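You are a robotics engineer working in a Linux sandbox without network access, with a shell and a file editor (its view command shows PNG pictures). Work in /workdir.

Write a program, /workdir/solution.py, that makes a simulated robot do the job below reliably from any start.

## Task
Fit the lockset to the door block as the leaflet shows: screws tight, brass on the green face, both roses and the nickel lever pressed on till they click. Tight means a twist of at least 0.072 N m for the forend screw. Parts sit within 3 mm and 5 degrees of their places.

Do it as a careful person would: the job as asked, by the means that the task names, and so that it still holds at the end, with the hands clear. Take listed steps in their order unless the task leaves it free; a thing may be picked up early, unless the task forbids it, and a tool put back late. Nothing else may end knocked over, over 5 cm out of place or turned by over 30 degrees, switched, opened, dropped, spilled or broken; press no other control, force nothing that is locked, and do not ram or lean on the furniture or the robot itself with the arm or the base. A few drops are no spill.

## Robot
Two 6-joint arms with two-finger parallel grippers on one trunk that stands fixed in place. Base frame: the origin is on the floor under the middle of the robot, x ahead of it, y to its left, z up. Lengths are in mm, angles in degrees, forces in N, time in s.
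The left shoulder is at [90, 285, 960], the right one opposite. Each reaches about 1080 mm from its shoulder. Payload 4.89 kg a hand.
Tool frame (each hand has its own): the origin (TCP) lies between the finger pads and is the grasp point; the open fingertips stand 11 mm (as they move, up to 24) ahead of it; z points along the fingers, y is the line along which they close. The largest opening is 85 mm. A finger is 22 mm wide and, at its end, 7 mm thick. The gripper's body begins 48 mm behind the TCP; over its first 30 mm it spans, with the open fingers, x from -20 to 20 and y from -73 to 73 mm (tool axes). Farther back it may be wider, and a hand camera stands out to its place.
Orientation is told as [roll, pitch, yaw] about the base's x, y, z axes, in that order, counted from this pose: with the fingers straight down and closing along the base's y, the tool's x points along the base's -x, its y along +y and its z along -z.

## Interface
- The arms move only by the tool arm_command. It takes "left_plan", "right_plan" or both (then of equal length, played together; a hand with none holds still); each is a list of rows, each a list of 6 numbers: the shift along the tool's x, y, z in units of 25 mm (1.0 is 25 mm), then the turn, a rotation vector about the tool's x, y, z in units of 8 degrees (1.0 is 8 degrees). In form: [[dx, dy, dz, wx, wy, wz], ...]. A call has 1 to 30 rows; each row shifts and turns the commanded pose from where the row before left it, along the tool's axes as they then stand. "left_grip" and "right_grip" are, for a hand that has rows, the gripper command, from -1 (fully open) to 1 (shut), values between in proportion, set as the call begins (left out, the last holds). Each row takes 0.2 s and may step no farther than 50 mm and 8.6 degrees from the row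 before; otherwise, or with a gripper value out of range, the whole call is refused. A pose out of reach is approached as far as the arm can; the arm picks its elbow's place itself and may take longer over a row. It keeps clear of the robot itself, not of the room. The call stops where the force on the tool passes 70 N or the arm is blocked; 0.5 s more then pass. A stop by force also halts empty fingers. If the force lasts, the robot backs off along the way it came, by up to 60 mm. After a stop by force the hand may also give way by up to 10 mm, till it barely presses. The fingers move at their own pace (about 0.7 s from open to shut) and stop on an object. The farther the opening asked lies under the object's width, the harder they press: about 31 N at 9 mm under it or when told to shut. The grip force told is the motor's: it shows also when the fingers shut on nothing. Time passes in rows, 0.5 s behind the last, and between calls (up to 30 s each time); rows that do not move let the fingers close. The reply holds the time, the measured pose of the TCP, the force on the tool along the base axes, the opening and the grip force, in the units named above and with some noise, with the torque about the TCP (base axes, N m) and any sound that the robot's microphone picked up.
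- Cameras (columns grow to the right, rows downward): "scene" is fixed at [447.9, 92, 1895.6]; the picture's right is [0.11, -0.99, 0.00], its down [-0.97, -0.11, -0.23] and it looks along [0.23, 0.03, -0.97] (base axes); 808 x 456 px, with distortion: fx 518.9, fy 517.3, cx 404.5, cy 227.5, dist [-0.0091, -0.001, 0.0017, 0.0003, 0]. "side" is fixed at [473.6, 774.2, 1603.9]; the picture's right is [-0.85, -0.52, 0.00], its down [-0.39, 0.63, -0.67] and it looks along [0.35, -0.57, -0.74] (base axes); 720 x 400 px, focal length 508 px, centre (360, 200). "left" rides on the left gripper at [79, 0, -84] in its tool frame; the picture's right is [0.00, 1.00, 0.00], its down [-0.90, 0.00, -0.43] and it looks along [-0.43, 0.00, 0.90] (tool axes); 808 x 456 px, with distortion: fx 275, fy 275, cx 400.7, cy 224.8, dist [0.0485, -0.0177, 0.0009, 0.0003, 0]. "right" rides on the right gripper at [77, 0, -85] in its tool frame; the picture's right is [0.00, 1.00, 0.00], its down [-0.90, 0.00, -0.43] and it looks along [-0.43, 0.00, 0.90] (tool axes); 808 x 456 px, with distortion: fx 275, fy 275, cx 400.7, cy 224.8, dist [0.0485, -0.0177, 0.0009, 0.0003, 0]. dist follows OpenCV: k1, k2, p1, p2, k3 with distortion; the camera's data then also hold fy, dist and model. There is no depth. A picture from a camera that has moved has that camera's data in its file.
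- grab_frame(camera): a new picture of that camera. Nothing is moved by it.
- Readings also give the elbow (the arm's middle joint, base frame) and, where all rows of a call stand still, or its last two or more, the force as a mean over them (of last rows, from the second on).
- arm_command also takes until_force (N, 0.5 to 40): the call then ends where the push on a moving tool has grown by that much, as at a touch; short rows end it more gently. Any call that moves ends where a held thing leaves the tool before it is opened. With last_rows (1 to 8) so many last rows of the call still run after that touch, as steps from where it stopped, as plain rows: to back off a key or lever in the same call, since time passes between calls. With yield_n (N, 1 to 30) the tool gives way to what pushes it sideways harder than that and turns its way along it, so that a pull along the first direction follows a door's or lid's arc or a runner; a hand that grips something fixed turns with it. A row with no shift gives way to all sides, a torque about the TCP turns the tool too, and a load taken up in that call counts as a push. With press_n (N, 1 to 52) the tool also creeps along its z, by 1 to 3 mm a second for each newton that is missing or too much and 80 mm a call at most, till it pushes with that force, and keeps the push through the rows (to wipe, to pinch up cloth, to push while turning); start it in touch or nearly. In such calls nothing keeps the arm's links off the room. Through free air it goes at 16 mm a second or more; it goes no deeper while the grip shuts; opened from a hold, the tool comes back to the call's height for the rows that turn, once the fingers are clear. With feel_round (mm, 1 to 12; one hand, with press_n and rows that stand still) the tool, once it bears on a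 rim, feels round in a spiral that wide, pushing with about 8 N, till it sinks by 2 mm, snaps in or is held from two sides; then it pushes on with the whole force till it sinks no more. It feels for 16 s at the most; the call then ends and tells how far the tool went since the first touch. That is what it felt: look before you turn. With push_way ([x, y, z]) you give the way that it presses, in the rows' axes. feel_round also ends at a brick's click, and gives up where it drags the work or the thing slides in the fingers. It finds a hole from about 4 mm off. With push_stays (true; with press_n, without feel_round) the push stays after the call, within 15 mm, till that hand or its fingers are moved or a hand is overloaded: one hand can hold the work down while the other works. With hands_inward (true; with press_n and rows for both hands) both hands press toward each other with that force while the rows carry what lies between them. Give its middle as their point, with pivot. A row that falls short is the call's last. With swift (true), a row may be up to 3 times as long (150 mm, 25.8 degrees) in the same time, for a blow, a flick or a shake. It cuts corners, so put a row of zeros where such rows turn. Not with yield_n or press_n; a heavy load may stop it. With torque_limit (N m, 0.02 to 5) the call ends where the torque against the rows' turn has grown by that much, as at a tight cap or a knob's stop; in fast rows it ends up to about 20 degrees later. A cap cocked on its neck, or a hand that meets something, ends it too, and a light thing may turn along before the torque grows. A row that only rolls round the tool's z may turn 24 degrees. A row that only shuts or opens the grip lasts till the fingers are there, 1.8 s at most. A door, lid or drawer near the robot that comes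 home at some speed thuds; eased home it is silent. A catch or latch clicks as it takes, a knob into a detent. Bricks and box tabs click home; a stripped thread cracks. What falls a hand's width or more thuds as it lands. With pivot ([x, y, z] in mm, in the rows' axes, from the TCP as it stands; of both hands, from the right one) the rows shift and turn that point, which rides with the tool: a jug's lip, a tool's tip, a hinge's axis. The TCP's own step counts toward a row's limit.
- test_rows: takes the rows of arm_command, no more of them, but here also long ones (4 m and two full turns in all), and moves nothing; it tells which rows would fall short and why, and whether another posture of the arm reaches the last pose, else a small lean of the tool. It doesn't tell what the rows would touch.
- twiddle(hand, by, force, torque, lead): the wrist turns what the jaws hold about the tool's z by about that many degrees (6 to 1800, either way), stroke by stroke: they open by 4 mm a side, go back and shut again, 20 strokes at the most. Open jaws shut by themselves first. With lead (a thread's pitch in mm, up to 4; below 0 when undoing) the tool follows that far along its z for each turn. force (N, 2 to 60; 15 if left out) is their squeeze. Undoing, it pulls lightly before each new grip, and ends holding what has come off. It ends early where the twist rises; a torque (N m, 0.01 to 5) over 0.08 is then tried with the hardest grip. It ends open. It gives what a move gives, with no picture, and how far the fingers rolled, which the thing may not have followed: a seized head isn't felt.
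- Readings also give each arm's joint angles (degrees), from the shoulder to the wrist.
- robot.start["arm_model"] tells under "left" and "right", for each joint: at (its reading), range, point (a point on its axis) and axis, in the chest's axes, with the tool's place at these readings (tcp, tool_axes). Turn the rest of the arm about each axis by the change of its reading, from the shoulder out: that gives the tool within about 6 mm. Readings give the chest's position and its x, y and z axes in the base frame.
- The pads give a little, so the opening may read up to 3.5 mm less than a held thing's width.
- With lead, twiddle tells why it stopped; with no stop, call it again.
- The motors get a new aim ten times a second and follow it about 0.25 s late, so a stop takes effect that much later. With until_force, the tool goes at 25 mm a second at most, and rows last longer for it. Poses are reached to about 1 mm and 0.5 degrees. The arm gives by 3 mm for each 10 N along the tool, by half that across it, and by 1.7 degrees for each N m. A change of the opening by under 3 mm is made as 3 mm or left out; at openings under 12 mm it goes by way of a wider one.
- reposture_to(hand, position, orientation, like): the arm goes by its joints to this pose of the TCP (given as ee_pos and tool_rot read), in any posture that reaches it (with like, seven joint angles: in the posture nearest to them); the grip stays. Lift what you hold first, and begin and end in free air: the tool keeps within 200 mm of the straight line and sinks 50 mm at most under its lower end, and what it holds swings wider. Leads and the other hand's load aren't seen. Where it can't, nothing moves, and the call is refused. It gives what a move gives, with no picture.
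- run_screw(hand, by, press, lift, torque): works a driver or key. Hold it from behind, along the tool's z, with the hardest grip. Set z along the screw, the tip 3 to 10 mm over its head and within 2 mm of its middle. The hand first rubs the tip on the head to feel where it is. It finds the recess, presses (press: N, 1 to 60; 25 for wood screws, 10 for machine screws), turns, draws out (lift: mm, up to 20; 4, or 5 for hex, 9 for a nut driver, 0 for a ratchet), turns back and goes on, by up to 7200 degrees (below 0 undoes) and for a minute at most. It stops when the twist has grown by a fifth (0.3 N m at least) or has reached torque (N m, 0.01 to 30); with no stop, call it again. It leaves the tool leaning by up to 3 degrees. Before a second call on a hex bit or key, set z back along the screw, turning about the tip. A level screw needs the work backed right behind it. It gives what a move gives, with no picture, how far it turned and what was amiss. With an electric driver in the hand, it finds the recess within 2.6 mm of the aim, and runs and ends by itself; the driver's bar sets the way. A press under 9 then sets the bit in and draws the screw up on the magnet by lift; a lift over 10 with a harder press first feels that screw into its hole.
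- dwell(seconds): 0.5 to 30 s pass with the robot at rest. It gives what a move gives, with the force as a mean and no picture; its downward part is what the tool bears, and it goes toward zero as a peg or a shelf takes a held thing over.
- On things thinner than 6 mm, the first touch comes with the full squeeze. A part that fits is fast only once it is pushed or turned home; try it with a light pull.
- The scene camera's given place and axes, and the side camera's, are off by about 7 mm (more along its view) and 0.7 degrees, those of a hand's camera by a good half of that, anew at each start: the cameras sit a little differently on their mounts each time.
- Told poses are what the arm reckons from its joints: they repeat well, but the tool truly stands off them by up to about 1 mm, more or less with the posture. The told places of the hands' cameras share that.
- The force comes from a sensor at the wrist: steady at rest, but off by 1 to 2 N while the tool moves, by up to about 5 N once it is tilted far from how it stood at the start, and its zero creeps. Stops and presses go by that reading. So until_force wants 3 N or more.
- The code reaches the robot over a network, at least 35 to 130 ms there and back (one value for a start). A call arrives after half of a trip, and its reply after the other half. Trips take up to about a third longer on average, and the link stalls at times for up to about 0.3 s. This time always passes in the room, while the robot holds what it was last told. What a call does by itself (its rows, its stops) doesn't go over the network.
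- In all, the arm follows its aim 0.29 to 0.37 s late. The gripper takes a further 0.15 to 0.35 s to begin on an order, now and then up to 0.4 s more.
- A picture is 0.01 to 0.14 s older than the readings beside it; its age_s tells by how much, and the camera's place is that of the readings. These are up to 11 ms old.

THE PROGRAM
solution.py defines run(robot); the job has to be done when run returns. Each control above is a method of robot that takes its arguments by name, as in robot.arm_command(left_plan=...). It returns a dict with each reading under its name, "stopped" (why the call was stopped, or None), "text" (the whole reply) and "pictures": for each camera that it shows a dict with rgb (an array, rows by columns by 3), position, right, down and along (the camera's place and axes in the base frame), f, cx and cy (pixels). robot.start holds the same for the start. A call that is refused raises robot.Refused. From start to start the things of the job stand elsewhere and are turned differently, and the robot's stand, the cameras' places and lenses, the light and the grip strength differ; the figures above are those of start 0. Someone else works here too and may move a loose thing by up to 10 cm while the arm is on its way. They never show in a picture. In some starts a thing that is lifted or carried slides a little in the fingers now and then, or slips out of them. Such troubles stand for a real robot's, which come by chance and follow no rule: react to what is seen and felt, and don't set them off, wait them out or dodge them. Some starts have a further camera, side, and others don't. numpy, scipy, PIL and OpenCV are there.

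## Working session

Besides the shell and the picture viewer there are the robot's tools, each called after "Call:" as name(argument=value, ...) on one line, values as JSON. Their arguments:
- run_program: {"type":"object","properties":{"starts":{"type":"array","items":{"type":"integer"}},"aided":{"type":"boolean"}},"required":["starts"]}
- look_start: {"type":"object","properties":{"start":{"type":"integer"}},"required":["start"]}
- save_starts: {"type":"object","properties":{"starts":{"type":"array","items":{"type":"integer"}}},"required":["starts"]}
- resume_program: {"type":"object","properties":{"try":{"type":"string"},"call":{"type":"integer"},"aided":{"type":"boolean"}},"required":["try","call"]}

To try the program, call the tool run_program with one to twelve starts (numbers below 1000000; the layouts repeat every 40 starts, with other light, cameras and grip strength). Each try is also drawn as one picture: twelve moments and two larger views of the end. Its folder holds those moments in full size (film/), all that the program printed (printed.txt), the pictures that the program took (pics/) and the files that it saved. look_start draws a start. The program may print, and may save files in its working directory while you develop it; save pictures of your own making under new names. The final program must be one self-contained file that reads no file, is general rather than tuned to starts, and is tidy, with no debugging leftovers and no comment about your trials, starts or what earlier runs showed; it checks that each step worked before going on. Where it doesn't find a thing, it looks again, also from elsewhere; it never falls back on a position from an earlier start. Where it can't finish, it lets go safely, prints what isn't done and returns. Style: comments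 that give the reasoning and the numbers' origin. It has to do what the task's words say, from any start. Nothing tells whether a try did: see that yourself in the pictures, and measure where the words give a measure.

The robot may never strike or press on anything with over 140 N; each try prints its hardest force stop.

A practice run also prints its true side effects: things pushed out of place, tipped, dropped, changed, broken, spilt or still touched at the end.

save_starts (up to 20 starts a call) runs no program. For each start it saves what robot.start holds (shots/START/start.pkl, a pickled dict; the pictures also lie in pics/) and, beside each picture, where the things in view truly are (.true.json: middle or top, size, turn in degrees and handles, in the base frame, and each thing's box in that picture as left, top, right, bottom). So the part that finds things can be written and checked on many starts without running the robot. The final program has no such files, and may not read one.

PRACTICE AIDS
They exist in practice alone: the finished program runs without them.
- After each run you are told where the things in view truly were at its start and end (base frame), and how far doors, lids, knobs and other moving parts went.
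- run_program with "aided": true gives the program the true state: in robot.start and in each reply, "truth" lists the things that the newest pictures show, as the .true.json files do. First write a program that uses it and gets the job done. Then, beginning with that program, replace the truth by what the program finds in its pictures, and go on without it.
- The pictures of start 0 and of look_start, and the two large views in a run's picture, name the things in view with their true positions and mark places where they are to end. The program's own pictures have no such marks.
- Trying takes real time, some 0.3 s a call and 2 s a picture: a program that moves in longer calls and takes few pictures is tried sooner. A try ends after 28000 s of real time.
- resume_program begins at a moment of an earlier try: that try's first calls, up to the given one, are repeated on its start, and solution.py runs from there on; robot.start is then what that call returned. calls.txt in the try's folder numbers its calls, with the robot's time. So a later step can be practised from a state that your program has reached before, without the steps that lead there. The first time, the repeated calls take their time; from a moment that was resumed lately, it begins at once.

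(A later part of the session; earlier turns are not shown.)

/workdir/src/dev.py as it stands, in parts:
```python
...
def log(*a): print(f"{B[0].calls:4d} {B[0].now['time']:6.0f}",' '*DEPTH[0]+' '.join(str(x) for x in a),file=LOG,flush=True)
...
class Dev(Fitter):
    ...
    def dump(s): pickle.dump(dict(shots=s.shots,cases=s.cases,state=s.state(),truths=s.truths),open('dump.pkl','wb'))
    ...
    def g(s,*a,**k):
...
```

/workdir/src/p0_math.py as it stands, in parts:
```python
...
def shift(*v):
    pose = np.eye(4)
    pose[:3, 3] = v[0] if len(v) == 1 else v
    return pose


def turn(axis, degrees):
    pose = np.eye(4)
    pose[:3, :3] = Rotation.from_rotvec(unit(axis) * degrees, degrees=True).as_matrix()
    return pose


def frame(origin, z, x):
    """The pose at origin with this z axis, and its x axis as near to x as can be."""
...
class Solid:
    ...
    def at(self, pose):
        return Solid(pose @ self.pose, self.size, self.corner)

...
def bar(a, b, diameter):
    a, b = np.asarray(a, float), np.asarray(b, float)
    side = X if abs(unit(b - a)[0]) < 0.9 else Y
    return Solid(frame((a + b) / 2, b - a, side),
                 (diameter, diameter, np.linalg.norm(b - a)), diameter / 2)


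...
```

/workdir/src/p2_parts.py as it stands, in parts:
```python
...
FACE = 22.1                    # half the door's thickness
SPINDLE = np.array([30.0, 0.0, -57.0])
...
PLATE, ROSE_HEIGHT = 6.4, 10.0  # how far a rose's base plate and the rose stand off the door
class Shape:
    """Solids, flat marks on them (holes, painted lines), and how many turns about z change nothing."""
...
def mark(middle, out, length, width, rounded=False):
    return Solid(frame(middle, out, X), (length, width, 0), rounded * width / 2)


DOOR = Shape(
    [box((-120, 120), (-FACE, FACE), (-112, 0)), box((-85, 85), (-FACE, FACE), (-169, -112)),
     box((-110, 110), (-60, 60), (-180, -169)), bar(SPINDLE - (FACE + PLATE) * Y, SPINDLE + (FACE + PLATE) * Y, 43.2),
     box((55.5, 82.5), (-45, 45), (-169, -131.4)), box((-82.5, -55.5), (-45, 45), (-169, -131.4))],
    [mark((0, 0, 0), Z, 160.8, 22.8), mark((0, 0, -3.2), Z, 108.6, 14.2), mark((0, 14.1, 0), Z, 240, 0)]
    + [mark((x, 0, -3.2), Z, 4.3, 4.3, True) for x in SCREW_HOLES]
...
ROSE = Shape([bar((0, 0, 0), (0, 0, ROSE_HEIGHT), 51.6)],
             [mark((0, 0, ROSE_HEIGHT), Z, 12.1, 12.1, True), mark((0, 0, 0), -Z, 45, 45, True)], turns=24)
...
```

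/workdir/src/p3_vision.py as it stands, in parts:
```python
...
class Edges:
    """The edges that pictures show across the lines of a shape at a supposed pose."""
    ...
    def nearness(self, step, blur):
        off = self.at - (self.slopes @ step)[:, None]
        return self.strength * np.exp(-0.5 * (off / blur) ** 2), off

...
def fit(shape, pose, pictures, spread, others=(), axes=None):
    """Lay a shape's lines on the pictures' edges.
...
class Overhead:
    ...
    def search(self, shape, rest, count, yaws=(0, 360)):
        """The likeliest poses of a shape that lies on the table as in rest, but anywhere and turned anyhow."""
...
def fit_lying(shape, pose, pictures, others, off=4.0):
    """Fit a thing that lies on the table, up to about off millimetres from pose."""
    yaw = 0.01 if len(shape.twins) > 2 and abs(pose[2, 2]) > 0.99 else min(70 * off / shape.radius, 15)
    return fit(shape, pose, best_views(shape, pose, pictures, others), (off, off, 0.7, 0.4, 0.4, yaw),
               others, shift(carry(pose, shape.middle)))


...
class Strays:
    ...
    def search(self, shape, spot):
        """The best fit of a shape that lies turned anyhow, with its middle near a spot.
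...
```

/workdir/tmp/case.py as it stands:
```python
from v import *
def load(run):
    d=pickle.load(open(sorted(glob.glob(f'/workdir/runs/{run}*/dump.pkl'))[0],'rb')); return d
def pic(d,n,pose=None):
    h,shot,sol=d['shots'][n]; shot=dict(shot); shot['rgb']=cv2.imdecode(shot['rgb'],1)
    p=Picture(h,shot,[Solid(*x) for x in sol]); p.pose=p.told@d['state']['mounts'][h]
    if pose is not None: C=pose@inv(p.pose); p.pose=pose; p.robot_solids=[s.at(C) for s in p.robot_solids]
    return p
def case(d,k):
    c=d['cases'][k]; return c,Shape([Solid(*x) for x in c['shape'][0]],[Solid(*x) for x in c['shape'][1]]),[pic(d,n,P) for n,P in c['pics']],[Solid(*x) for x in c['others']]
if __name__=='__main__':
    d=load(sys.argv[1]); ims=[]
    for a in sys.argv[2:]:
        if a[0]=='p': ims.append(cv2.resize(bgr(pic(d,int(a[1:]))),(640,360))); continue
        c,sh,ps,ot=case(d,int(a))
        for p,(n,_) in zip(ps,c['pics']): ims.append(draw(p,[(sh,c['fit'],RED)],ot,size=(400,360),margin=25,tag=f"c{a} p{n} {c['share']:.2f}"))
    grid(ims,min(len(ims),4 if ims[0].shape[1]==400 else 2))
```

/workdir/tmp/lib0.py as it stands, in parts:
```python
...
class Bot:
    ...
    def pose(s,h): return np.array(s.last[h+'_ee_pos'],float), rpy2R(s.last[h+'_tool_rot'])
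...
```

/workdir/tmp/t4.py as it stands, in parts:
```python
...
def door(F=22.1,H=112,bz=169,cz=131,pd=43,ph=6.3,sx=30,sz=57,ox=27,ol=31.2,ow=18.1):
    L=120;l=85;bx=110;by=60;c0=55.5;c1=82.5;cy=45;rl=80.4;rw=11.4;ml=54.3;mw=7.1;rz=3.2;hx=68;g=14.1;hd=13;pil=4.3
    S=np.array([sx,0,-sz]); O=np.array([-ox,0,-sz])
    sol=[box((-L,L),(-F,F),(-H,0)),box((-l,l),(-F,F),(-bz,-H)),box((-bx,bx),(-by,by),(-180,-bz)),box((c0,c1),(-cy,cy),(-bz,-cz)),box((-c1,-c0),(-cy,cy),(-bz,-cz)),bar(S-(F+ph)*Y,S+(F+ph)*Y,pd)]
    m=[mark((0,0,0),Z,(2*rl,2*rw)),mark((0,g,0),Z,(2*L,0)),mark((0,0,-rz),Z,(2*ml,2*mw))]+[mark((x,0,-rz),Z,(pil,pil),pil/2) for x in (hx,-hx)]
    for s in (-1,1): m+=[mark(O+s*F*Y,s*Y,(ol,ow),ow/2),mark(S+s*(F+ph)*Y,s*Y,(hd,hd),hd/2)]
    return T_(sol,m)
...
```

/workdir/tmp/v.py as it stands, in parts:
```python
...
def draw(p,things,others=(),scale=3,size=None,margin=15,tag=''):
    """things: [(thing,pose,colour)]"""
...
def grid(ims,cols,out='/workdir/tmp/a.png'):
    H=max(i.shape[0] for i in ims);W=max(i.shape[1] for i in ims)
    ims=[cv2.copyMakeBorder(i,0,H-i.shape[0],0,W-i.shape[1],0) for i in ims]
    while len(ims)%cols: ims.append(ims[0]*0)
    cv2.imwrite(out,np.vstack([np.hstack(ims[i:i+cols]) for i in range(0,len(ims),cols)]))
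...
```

```bash
cd /workdir; W=200 ./lg 085_start141 600 1200 | grep -v -E 'chain|refit (slotted|drilled|tool)' | awk '/fit_part nickel rose/{f=1} f' | head -90
```

```text
 691 1522 > fit_part nickel rose
 691 1522 > take nickel rose right G(w52 z[0.57, 0.0, -0.82] f1) [959.8 -109.8 720.2]
 693 1526 refit nickel rose c28 [pic41r] Fit([959.7 -109.5 720.7] 0.66 n148) E[2.7 0.5 0.7]
 697 1535 > insert nickel rose
 698 1540 !! SLIP? right [799.1 -88.7 845.9] door [27.3 -69.3 -54.5] the held thing left the tool; the commanded pose is now the measured one None ['stopped in row 22 (right hand): the held'] 22
 698 1540 ! aim the nickel rose has slipped out of the right hand
 698 1540 ! insert the nickel rose has slipped out of the right hand
 698 1540 ! fit_part the nickel rose has slipped out of the right hand
 698 1540 > fit_part nickel rose
 702 1548 inspect c31 None 0.48 n101 [[883.0, -107.0, 725.0]]
 702 1548 stayed nickel rose = False
 702 1548 > find nickel rose
 709 1566 refit thumbturn cylinder c33 [pic44r pic45r pic46r] Fit([613.1 -132. 764.8] 0.72 n77) E[1.1 -0. -1.2]
 713 1578 remeasure [885.1 -107.4 720.4] [pic47r pic48r] Fit([884.7 -106.7 720.2] 0.82 n195) tilt 0.2 E[1.7 0.3 0.2]
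 713 1578 seek nickel rose 5 [884.7 -106.7 720.2] E[1.7 0.3 0.2]
 713 1578 > take nickel rose right G(w52 z[0.57, 0.0, -0.82] f1) [884.7 -106.7 720.2]
 717 1589 refit nickel rose c35 [pic49r] Fit([885. -106.6 720.8] 0.65 n148) E[2. 0.3 0.8]
 721 1597 > insert nickel rose
 725 1608 gauge c38 [pic50l pic51r] 0.70 n205 step [-0.7 1.3 -2.5 0.1 -0. -0.2] rel [0.2 1.4 19.1 -0.2 -0.1 -0.7] E[1.9 0.4 0.2]
 729 1618 * r [797.9 -76.5 845.3] F [-4.0, -3.8, 0.7] T -0.28 op 51.1 TOUCH
 729 1618 push nickel rose [801.5 -40.4 844.5] 8 = 7.0
 730 1619 * r [798. -76.1 845.2] F [-4.3, -3.5, 0.4] T -0.31 op 50.7 TOUCH
 730 1619 push nickel rose [801.5 -40.4 844.5] 10 = 6.6
 731 1637 * r [799.1 -72.6 843.9] F [-3.8, -10.0, 2.6] T -0.37 op 50.3 the right tool went since the first touch: [0.8, 3.4, -1.6]
 732 1638 * r [799. -71.9 843.8] F [-4.0, -4.4, 1.2] T -0.37 op 50.3 TOUCH
 732 1638 push nickel rose [801.5 -40.4 844.5] 8 = 2.4
 733 1639 push nickel rose [801.5 -40.4 844.5] 24.0 = 0.9
 736 1647 > press_on nickel rose left 36.0
 741 1662 * l [791.8 -66.2 859.6] F [12.6, -34.8, -4.6] T -0.5 op 22.6 
 747 1676 inspect c41 -0.0 0.44 n186 E[58.9 3.5 85.4] [[743.0, -50.0, 758.0]]
 747 1676 > press_on nickel rose left 36.0
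 751 1688 * l [791.9 -66. 859.8] F [11.1, -35.3, -5.5] T -0.59 op 22.6 
 757 1701 inspect c44 -0.0 0.45 n177 E[58.9 3.5 85.4] [[743.0, -50.0, 758.0]]
 757 1701 > press_on nickel rose left 36.0
 761 1714 * l [791.6 -66.1 860.1] F [8.9, -35.7, -4.9] T -0.42 op 21.8 
 767 1727 inspect c47 -0.4 0.45 n170 E[58.9 3.9 85.4] [[743.0, -50.0, 758.0]]
 767 1727 > fit_part thumbturn cylinder
 767 1727 > take thumbturn cylinder right G(w28 z[0.0, -0.64, -0.77] f1) [612.8 -131. 765. ]
 771 1739 refit nickel lever c49 [pic58r] Fit([695.1 -309.4 728.2] 0.77 n64) E[3.1 0.2 -1. ]
 771 1739 refit thumbturn cylinder c50 [pic58r] Fit([613.4 -132. 766.8] 0.73 n152) E[1.5 -0.1 0.8]
 775 1746 > insert thumbturn cylinder
 779 1760 gauge c53 [pic59l pic60r] 0.68 n466 step [0.6 -1.4 -5.1 -2.1 -0.1 0.6] rel [2.1 -0.5 55.6 -2.1 0.1 0.7] E[1.9 1. 0.5]
 786 1778 gauge c56 [pic61l pic62r] 0.65 n450 step [0.1 -0.5 0.1 0.2 0.2 0.3] rel [1.6 -0. 61.5 0.1 0.3 0.1] E[2.4 0. 0.3]
 792 1796 * r [743.7 -83.4 851.1] F [-3.6, -3.8, -0.9] T -0.23 op 28.1 TOUCH
 792 1796 push thumbturn cylinder [744. -40.5 843.4] 8 = 0.4
 793 1797 push thumbturn cylinder [744. -40.5 843.4] 14 = 0.3
 799 1808 inspect c59 0.2 0.58 n242 E[1.9 0.4 1.4] [[743.0, -33.0, 842.0]]
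 799 1808 > fit_part brass rose
 799 1808 > take brass rose left G(w52 z[0.57, 0.0, -0.82] f1) [716.7 378. 720. ]
 803 1818 refit brass rose c61 [pic65l] Fit([717.4 378. 719.7] 0.95 n148) E[1.4 1. -0.3]
 807 1826 > insert brass rose
 811 1837 gauge c64 [pic66r pic67l] 0.75 n256 step [-1.9 -0.6 0.6 0.6 0.1 0.1] rel [-0.5 -0.9 20.8 0.9 -0.1 0.6] E[2.3 0.4 0.4]
 815 1849 * l [799.1 30.7 844.1] F [-0.7, 0.0, 1.3] T 0.21 op 50.3 TOUCH
 815 1849 push brass rose [800.8 3.1 843.6] 8 = 1.6
 816 1850 * l [799.2 28.1 844.1] F [-2.0, 17.7, 0.3] T 0.33 op 50.3 heard: snap
 816 1850 push brass rose [800.8 3.1 843.6] 24.0 = -1.0
 822 1863 inspect c67 0.1 0.89 n195 E[1.9 0.8 0.4] [[800.0, 7.0, 843.0]]
 822 1863 > fit_part brass lever
 824 1869 > slide slotted block arr arr
 824 1869 > take slotted block left G(w60 z[0.0, 0.0, -1.0] f1) [846.5 144.5 719.7]
 827 1879 refit brass lever c69 [pic71l] Fit([618.6 208.3 728.7] 0.93 n65) E[1.5 1.8 -0.3]
 832 1889 > put slotted block [889.9 188.7 719.7]
 833 1891 * l [836.5 174.6 760.4] F [-0.3, 0.3, 1.1] T 0.0 op 60.1 TOUCH
 837 1897 > take brass lever right G(w19 z[0.42, 0.91, 0.0] f0) [620.6 207.1 728.3]
 842 1914 refit brass lever c72 [pic73r] Fit([619. 207. 728.4] 0.85 n143) E[1.9 0.2 -0.6]
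 846 1921 > hand_over brass lever left G(w19 z[0.77, 0.0, -0.64] f1) [672.1 261. 827.7]
 848 1927 gauge c73 [pic74r] 0.64 n154 step [-0.9 -0.4 -0.1 -0.7 -0.6 1.8] rel [14.5 130.2 249.1 145.7 19.9 -51. ] E[-2.5 -1.2 2.8]
 852 1933 gauge c74 [pic75r pic76l] 0.76 n378 step [0.9 11.3 1.1 2.8 0.4 -9.5] rel [18.8 119.8 251. 148.5 31.5 -55. ] E[1.9 -0.5 1.2]
 857 1942 > insert brass lever
 862 1957 gauge c77 [pic77r pic78l] 0.72 n446 step [-1.1 -0.4 0.8 -0.2 1.6 -0.7] rel [-1. -1.2 100.9 -0.4 0.9 -0.4] E[1.7 1.4 3.1]
 866 1969 * l [801.1 147.5 850.9] F [-1.7, 0.4, 0.0] T 0.14 op 18.7 TOUCH
 866 1969 push brass lever [800.8 13.4 843.8] 8 = 88.6
 867 1970 * l [801.2 147.5 851.1] F [-1.7, 0.7, -0.4] T 0.16 op 18.7 TOUCH
 867 1970 push brass lever [800.8 13.4 843.8] 10 = 88.6
 868 1987 * l [799.1 146.1 852.7] F [1.7, 8.4, 0.3] T 0.42 op 18.7 the left tool went since the first touch: [-2.0, -1.4, 1.0]
 869 1989 * l [799.4 146.1 852.6] F [-0.2, 0.3, -0.5] T 0.24 op 18.7 TOUCH
 869 1989 push brass lever [800.8 13.4 843.8] 8 = 87.2
 874 1998 gauge c80 [pic79r pic80l] 0.77 n430 step [2.2 0.2 -1. 0. -0.8 0.4] rel [1.9 -1. 100.4 0.2 -1.2 0.6] E[1.6 -0.5 0.7]
 878 2010 * l [801.2 143.9 852.6] F [-1.9, -1.2, 0.8] T 0.22 op 18.7 TOUCH
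 878 2010 push brass lever [800.6 13.3 843.6] 8 = 84.0
 879 2016 push brass lever [800.6 13.3 843.6] 10 = -0.3
 880 2017 push brass lever [800.6 13.3 843.6] 14 = -0.3
 886 2031 inspect c83 0.8 0.78 n211 E[1.9 2. 0.9] [[800.0, -4.0, 797.0]]
 886 2031 > fit_part nickel lever
 886 2031 > take nickel lever right G(w19 z[-0.42, -0.91, 0.0] f0) [692.8 -310.2 728.4]
 890 2042 refit nickel lever c84 [pic83r] Fit([692.5 -309.5 729.4] 0.63 n128) E[0.8 -0.1 -0.6]
 894 2049 > hand_over nickel lever left G(w19 z[0.0, 1.0, 0.0] f0) [608.8 246.6 822.2]
 896 2057 gauge c85 [pic84r] 0.80 n131 step [-0.2 0.1 1.3 0.2 -0. 0.4] rel [21.1 -193.7 -297.2 26.3 -87.5 -152.1] E[1.4 0.4 2.3]
 900 2063 gauge c86 [pic85r pic86l] 0.60 n246 step [-0.2 -1.3 -0.6 -0.7 0.4 -2.2] rel [21.3 -193.9 -299.2 28.7 -86.8 -154. ] E[2.7 3.8 1.1]
 905 2071 > hand_over nickel lever right G(w19 z[1.0, 0.0, 0.0] f1) [739.8 81.8 940.9]
```

```bash
cd /workdir; python - <<'E'
import re,glob,numpy as np,collections
D=collections.defaultdict(list)
for f in sorted(glob.glob('runs/0[678]*/log.txt')):
    name=None
    for l in open(f):
        m=re.search(r'> inspect (.*)',l)
        if m: name=m[1].strip()
        m=re.search(r'inspect c\d+ (\S+) ([\d.]+) n(\d+) (E\[(.*?)\])? ?(\[.*)',l)
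        if m:
            e=np.linalg.norm(np.array(m[5].split(),float)) if m[5] else 99
            D[name,'there' if e<8 else 'absent' if m[1]=='None' or e<900 else '?'].append((float(m[2]),f.split('/')[1],l.split()[0],m[1]))
for k in sorted(D):
    v=sorted(D[k]); s=np.array([x[0] for x in v]); print(k,len(v),np.percentile(s,[0,5,50,95,100]).round(2), v[:3] if k[1]=='there' else v[-4:])
E
```

```text
('brass lever', 'there') 101 [0.62 0.71 0.8  0.87 0.88] [(0.62, '081_start106', '864', '-1.0'), (0.65, '084_start135', '875', '0.1'), (0.68, '085_start143', '870', '-1.1')]
('brass rose', 'absent') 2 [0.55 0.55 0.56 0.56 0.56] [(0.55, '082_start120', '730', 'None'), (0.56, '083_start120', '732', 'None')]
('brass rose', 'there') 103 [0.8  0.84 0.89 0.92 0.93] [(0.8, '082_start128', '838', '0.2'), (0.82, '078_start109', '716', '0.1'), (0.82, '084_start135', '819', '0.3')]
('mortise lock', 'absent') 1 [0.31 0.31 0.31 0.31 0.31] [(0.31, '085_start146', '64', 'None')]
('mortise lock', 'there') 102 [0.7  0.72 0.77 0.82 0.85] [(0.7, '084_start130', '75', '-0.3'), (0.7, '085_start146', '113', '0.4'), (0.71, '068_start19', '69', '0.3')]
('nickel lever', 'absent') 5 [0.2  0.21 0.26 0.27 0.27] [(0.23, '085_start141', '991', 'None'), (0.26, '085_start141', '987', 'None'), (0.27, '079_start104', '758', 'None'), (0.27, '084_start137', '899', 'None')]
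('nickel lever', 'there') 105 [0.5  0.56 0.67 0.76 0.8 ] [(0.5, '084_start130', '866', '0.3'), (0.53, '071_start35', '805', '1.6'), (0.54, '085_start141', '1125', '1.1')]
('nickel rose', 'absent') 7 [0.39 0.4  0.44 0.47 0.48] [(0.44, '085_start141', '747', '-0.0'), (0.45, '085_start141', '757', '-0.0'), (0.45, '085_start141', '767', '-0.4'), (0.48, '085_start141', '702', 'None')]
('nickel rose', 'there') 100 [0.53 0.63 0.72 0.79 0.8 ] [(0.53, '068_start18', '595', '0.7'), (0.56, '078_start106', '723', '0.3'), (0.57, '077_start18', '659', '0.6')]
('thumbturn cylinder', 'absent') 2 [0.23 0.24 0.3  0.35 0.36] [(0.23, '078_start102', '725', 'None'), (0.36, '079_start115', '720', 'None')]
('thumbturn cylinder', 'there') 199 [0.55 0.57 0.64 0.71 0.75] [(0.55, '078_start110', '724', '0.0'), (0.55, '079_start110', '723', '0.1'), (0.56, '081_start106', '986', '-0.3')]
```

```bash
cd /workdir/tmp; python case.py 085_start141 38 41 
```

```text
(no output)
```

View /workdir/tmp/a.png

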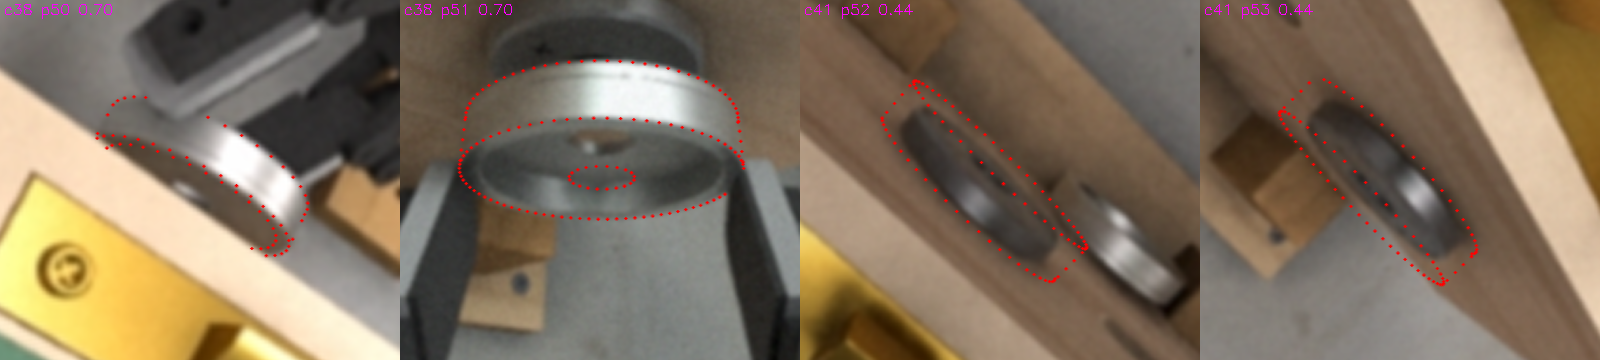

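```bash
cd /workdir/tmp; cat > r1.py <<'E'
from case import *
FLIP=shift(0,0,ROSE_HEIGHT)@turn(X,180)
def ring(pose,ps,ot,dia=45):
    up=pose if pose[2,2]<0 else pose@FLIP     # cup-up hypothesis
    S=Shape(ROSE.solids,[]); 
    class R: solids=[]; marks=[mark((0,0,0),-Z,dia,dia,True)]; at=staticmethod(lambda p:[])
    E=Edges(R,up,ps,ot,up,np.ones(6),5)
    return E.nearness(np.zeros(6),1.0)[0].max(1).mean() if len(E.at) else -1,len(E.at)
out=[]
for f in sorted(glob.glob('/workdir/runs/0[78]*/dump.pkl')):
    run=f.split('/')[-2]; d=load(run)
    for k,c in enumerate(d['cases']):
        if c['kind']=='refit' and 'rose' in c['part'] and len(c['pics'])==1 and c['share']>0.5:
            c,sh,ps,ot=case(d,k); dist=np.linalg.norm(ps[0].pose[:3,3]-c['fit'][:3,3])
            if dist<200 and len(sh.marks)==2:
                r,n=ring(c['fit'],ps,ot); out.append((r,n,run,k,c['part'],round(c['share'],2),'up' if c['fit'][2,2]<0 else 'down',round(dist)))
pickle.dump(out,open('r1.pkl','wb'))
for kind in ('up','down'):
  for part in ('nickel rose','brass rose'):
    v=sorted(o for o in out if o[6]==kind and o[4]==part and o[1]>25); print(kind,part,len(v),np.percentile([o[0] for o in v],[0,5,25,50,75,95,100]) if v else '')
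    for o in (v[:3] if kind=='up' else v[-7:]): print('   %.2f'%o[0],*o[1:])
E
python r1.py
```

```text
up nickel rose 1 [0.68 0.68 0.68 0.68 0.68 0.68 0.68]
   0.68 72 077_start3 38 nickel rose 0.76 up 149
up brass rose 48 [0.76 0.79 0.82 0.84 0.88 0.91 0.95]
   0.76 72 082_start120 125 brass rose 0.84 up 161
   0.78 72 082_start120 84 brass rose 0.85 up 161
   0.78 72 082_start120 122 brass rose 0.85 up 160
down nickel rose 73 [0.01 0.03 0.05 0.07 0.1  0.13 0.15]
   0.13 72 078_start111 31 nickel rose 0.79 down 156
   0.13 48 084_start137 45 nickel rose 0.83 down 178
   0.13 72 071_start35 37 nickel rose 0.77 down 161
   0.13 48 084_start130 21 nickel rose 0.78 down 181
   0.14 48 085_start144 13 nickel rose 0.88 down 182
   0.15 48 082_start129 19 nickel rose 0.77 down 175
   0.15 48 078_start104 13 nickel rose 0.88 down 176
down brass rose 85 [0.01 0.02 0.04 0.05 0.07 0.14 0.2 ]
   0.12 72 077_start18 50 brass rose 0.93 down 164
   0.13 72 077_start34 49 brass rose 0.92 down 175
   0.14 72 079_start119 52 brass rose 0.93 down 164
   0.14 39 085_start149 31 brass rose 0.91 down 195
   0.15 72 071_start35 53 brass rose 0.83 down 172
   0.15 48 081_start106 5 brass rose 0.91 down 195
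   0.20 72 085_start149 75 brass rose 0.91 down 169
```

```bash
cd /workdir/tmp; cat > r2.py <<'E'
exec(open('r1.py').read().split('out=[]')[0])
d=load('085_start141'); ims=[]
for k in (28,35):
    c,sh,ps,ot=case(d,k); print(k,c['share'],ring(c['fit'],ps,ot),[ring(c['fit'],ps,ot,x)[0].round(2) for x in (41,43,44,46,47)],fit_lying(ROSE,c['fit']@FLIP,ps,ot,3.0)[1:3])
    ims.append(draw(ps[0],[(sh,c['fit'],RED)],ot,size=(400,360),margin=25,tag=f"c{k}"))
for n in (47,48):
    p=pic(d,n); print(n,ring(c['fit'],[p],ot),fit_lying(ROSE,c['fit']@FLIP,[p],ot,3.0)[1:3],fit_lying(ROSE,c['fit'],[p],ot,3.0)[1:3]); ims.append(draw(p,[(sh,c['fit'],RED)],ot,size=(400,360),margin=25,tag=f"p{n}"))
grid(ims,4)
E
python r2.py
```

```text
28 0.16176658391540663 (np.float64(0.14667497414620875), 100) [np.float64(0.15), np.float64(0.14), np.float64(0.13), np.float64(0.16), np.float64(0.15)] (np.float64(0.16448170201213533), 189)
35 0.20844220770351224 (np.float64(0.24546759996649792), 72) [np.float64(0.23), np.float64(0.18), np.float64(0.2), np.float64(0.25), np.float64(0.23)] (np.float64(0.21179248253652963), 146)
47 (np.float64(0.13694580740665746), 48) (np.float64(0.2312615107324425), 96) (np.float64(0.21889541933689804), 132)
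48 (np.float64(0.11940537719349624), 48) (np.float64(0.2054536558452244), 100) (np.float64(0.20060840101836044), 136)
```

View /workdir/tmp/a.png

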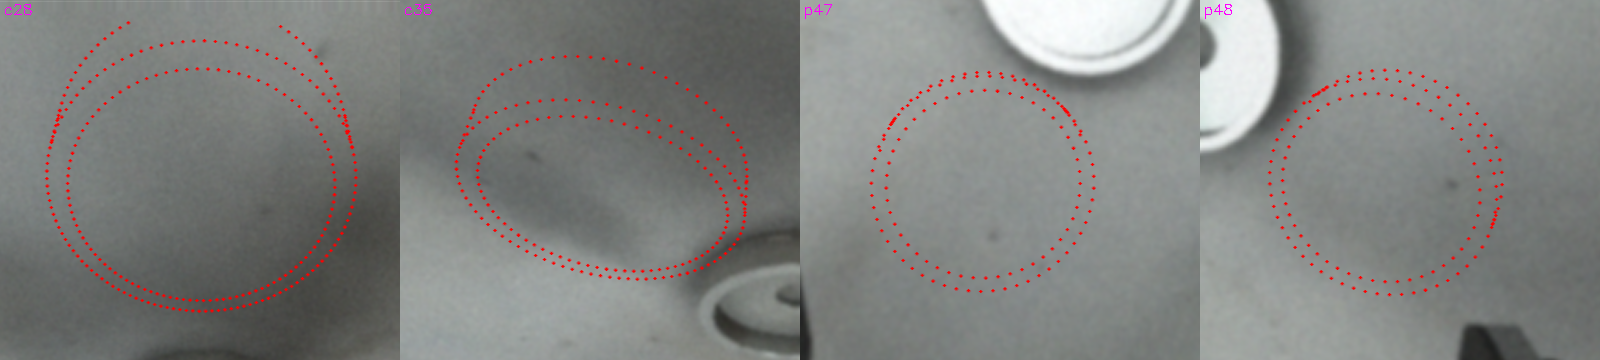

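```bash
cd /workdir/tmp; cat > r2.py <<'E'
exec(open('r1.py').read().split('out=[]')[0])
d=load('085_start141'); ims=[]; ot=DOOR.at(d['state']['door'])
for n,pos in ((41,(959.7,-109.5,720.7)),(47,(885,-106.6,720.8)),(48,(885,-106.6,720.8)),(49,(885,-106.6,720.8))):
    p=pic(d,n); a=fit_lying(ROSE,shift(*pos),[p],ot,3.0); b=fit_lying(ROSE,shift(*pos)@FLIP,[p],ot,3.0)
    print(n,'down %.2f up %.2f'%(a.share,b.share),'ring',ring(a.pose,[p],ot),ring(b.pose,[p],ot),'glare',p.glare); ims.append(draw(p,[(ROSE,b.pose,RED)],ot,size=(400,360),margin=25,tag=f"p{n}"))
grid(ims,4)
E
python r2.py
```

```text
41 down 0.66 up 0.45 ring (np.float64(0.12106758018330077), 72) (np.float64(0.12128402094548625), 72) glare 0.0
47 down 0.93 up 0.90 ring (np.float64(0.7762376317091798), 48) (np.float64(0.7770747842226654), 48) glare 0.014859627410109431
48 down 0.77 up 0.77 ring (np.float64(0.6218615185716313), 48) (np.float64(0.6604146899729115), 48) glare 0.0
49 down 0.65 up 0.74 ring (np.float64(0.6690400734416269), 72) (np.float64(0.811379905599401), 72) glare 5.428174396387007e-05
```

View /workdir/tmp/a.png

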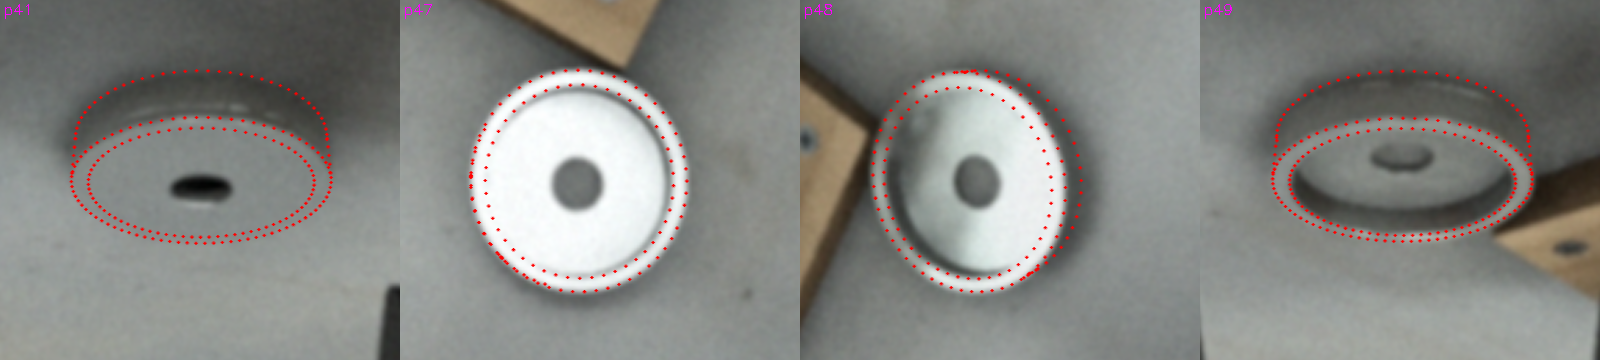

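```bash
cd /workdir/tmp; cat > r3.py <<'E'
from case import *
FLIP=shift(0,0,ROSE_HEIGHT)@turn(X,180)
CUP=Shape(ROSE.solids,ROSE.marks[1:]); BARE=Shape([bar((0,0,0),(0,0,PLATE),43.2)],[mark((0,0,PLATE),Z,13,13,True)])
def vote(sh,p,ps,ot):
    E=Edges(sh,p,ps,ot,p,np.ones(6),5); return (E.nearness(np.zeros(6),1.0)[0].max(1)-0.4).sum()
G=[];I=[]
for f in sorted(glob.glob('/workdir/runs/0[78]*/dump.pkl')):
    run=f.split('/')[-2]; d=load(run); door=d['state']['door']
    for k,c in enumerate(d['cases']):
        if 'rose' in c['part'] and c['kind'] in('gauge','inspect') and len(c['pics']):
            c,sh,ps,ot=case(d,k)
            if c['kind']=='gauge':
                if c['share']>0.35: G.append((round(vote(CUP,c['fit'],ps,ot)-vote(CUP,c['fit']@FLIP,ps,ot),1),run,k,c['part'],round(c['share'],2),len(ps)))
            else:
                side=1 if 'brass' in c['part'] else -1; home=door@frame(SPINDLE+side*FACE*Y,side*Y,Z)
                b=fit(BARE,home,ps,(0.6,0.6,0.6,.7,.7,.7),ot); I.append((round(c['share']-b.share,2),run,k,c['part'],round(c['share'],2),round(b.share,2),b.count))
G.sort(); I.sort(); print(len(G),np.percentile([g[0] for g in G],[5,25,50])); [print(*g) for g in G[:10]]; print(len(I),np.percentile([g[0] for g in I],[10,25,50])); [print(*g) for g in I[:16]]
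E
python r3.py
```

```text
161 [ 3.9 17.  21.7]
-10.5 085_start141 38 nickel rose 0.7 2
-0.0 077_start3 43 nickel rose 0.79 2
-0.0 083_start120 21 brass rose 0.83 2
0.7 078_start109 46 nickel rose 0.81 2
2.3 077_start8 37 nickel rose 0.77 2
2.4 082_start129 35 nickel rose 0.84 2
3.0 082_start122 49 brass rose 0.83 2
3.2 077_start2 38 nickel rose 0.78 2
3.9 077_start4 39 nickel rose 0.82 2
4.4 078_start111 50 brass rose 0.85 2
156 [0.23 0.3  0.39]
-0.4 077_start3 34 nickel rose 0.39 0.79 130
-0.3 085_start141 41 nickel rose 0.44 0.73 131
-0.26 085_start141 44 nickel rose 0.45 0.7 138
-0.25 085_start141 47 nickel rose 0.45 0.7 136
-0.24 083_start120 2 brass rose 0.56 0.79 167
-0.24 085_start141 31 nickel rose 0.48 0.72 154
-0.22 082_start120 46 brass rose 0.55 0.77 164
0.16 077_start14 37 nickel rose 0.63 0.46 151
0.17 077_start18 39 nickel rose 0.57 0.4 150
0.17 081_start106 28 nickel rose 0.57 0.4 169
0.19 077_start8 40 nickel rose 0.72 0.53 150
0.21 071_start8 41 nickel rose 0.73 0.52 137
0.21 084_start133 37 nickel rose 0.68 0.47 150
0.23 077_start4 45 nickel rose 0.72 0.49 154
0.23 082_start128 44 nickel rose 0.69 0.46 164
0.23 082_start129 38 nickel rose 0.72 0.49 169
```

```bash
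cd /workdir; ls; wc -l src/*; cat be.sh; cat res.sh; cat lg
```

```text
be.sh
build_e.sh
clean_v1.py
clean_v2.py
dev
lg
log.txt
pics
res.sh
runs
sc
shots
solution.py
src
src_bak10
src_bak11
src_bak12
src_bak13
src_bak14
src_bak4
src_bak5
src_bak6
src_bak7
src_bak8
src_bak9
start0
tmp
   126 src/dev.py
     0 src/e_0.py
    29 src/e_1.py
    17 src/e_10.py
    21 src/e_11.py
    12 src/e_1b.py
     7 src/e_2.py
    15 src/e_3.py
     7 src/e_4.py
    20 src/e_5.py
     7 src/e_6.py
    15 src/e_7.py
    17 src/e_8.py
     9 src/e_9.py
    46 src/e_d.py
    22 src/e_g.py
    18 src/e_h.py
    26 src/e_t.py
    58 src/e_x.py
    17 src/e_y.py
   171 src/p0_math.py
   134 src/p1_arm.py
   282 src/p2_parts.py
   493 src/p3_vision.py
   198 src/p4_motion.py
   333 src/p5_plan.py
   354 src/p6_eyes.py
   558 src/p7_job.py
  3012 total
cd /workdir/src; cat p?_*.py $1 > ../solution.py
#!/bin/sh
# res.sh RUN CALL : build solution.py that resumes at that state
cd /workdir; sh be.sh dev.py
python - "$1" "$2" <<'P'
import sys,glob
b=open(glob.glob(f'/workdir/runs/{sys.argv[1]}*/state{sys.argv[2]}.pkl')[0],'rb').read()
s=open('/workdir/solution.py').read().replace('STATE=None; CALL0=0',f'STATE={b!r}; CALL0={sys.argv[2]}')
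open('/workdir/solution.py','w').write(s)
P
#!/bin/sh
# lg RUN_startK [from] [to] : log without the routine lines
awk -v a=${2:-0} -v b=${3:-99999} '$1>=a && $1<=b' /workdir/runs/$1/log.txt | grep -v -E ' (cand|settle|reg |grip |> clear_way|> aim|> fasten|> inspect|> press_home)' | sed -E 's/ +/ /g; s/stopped in row [0-9]+ \((left|right) hand\): //; s/forend //; s/\[ /[/g' | cut -c1-${W:-170}
```

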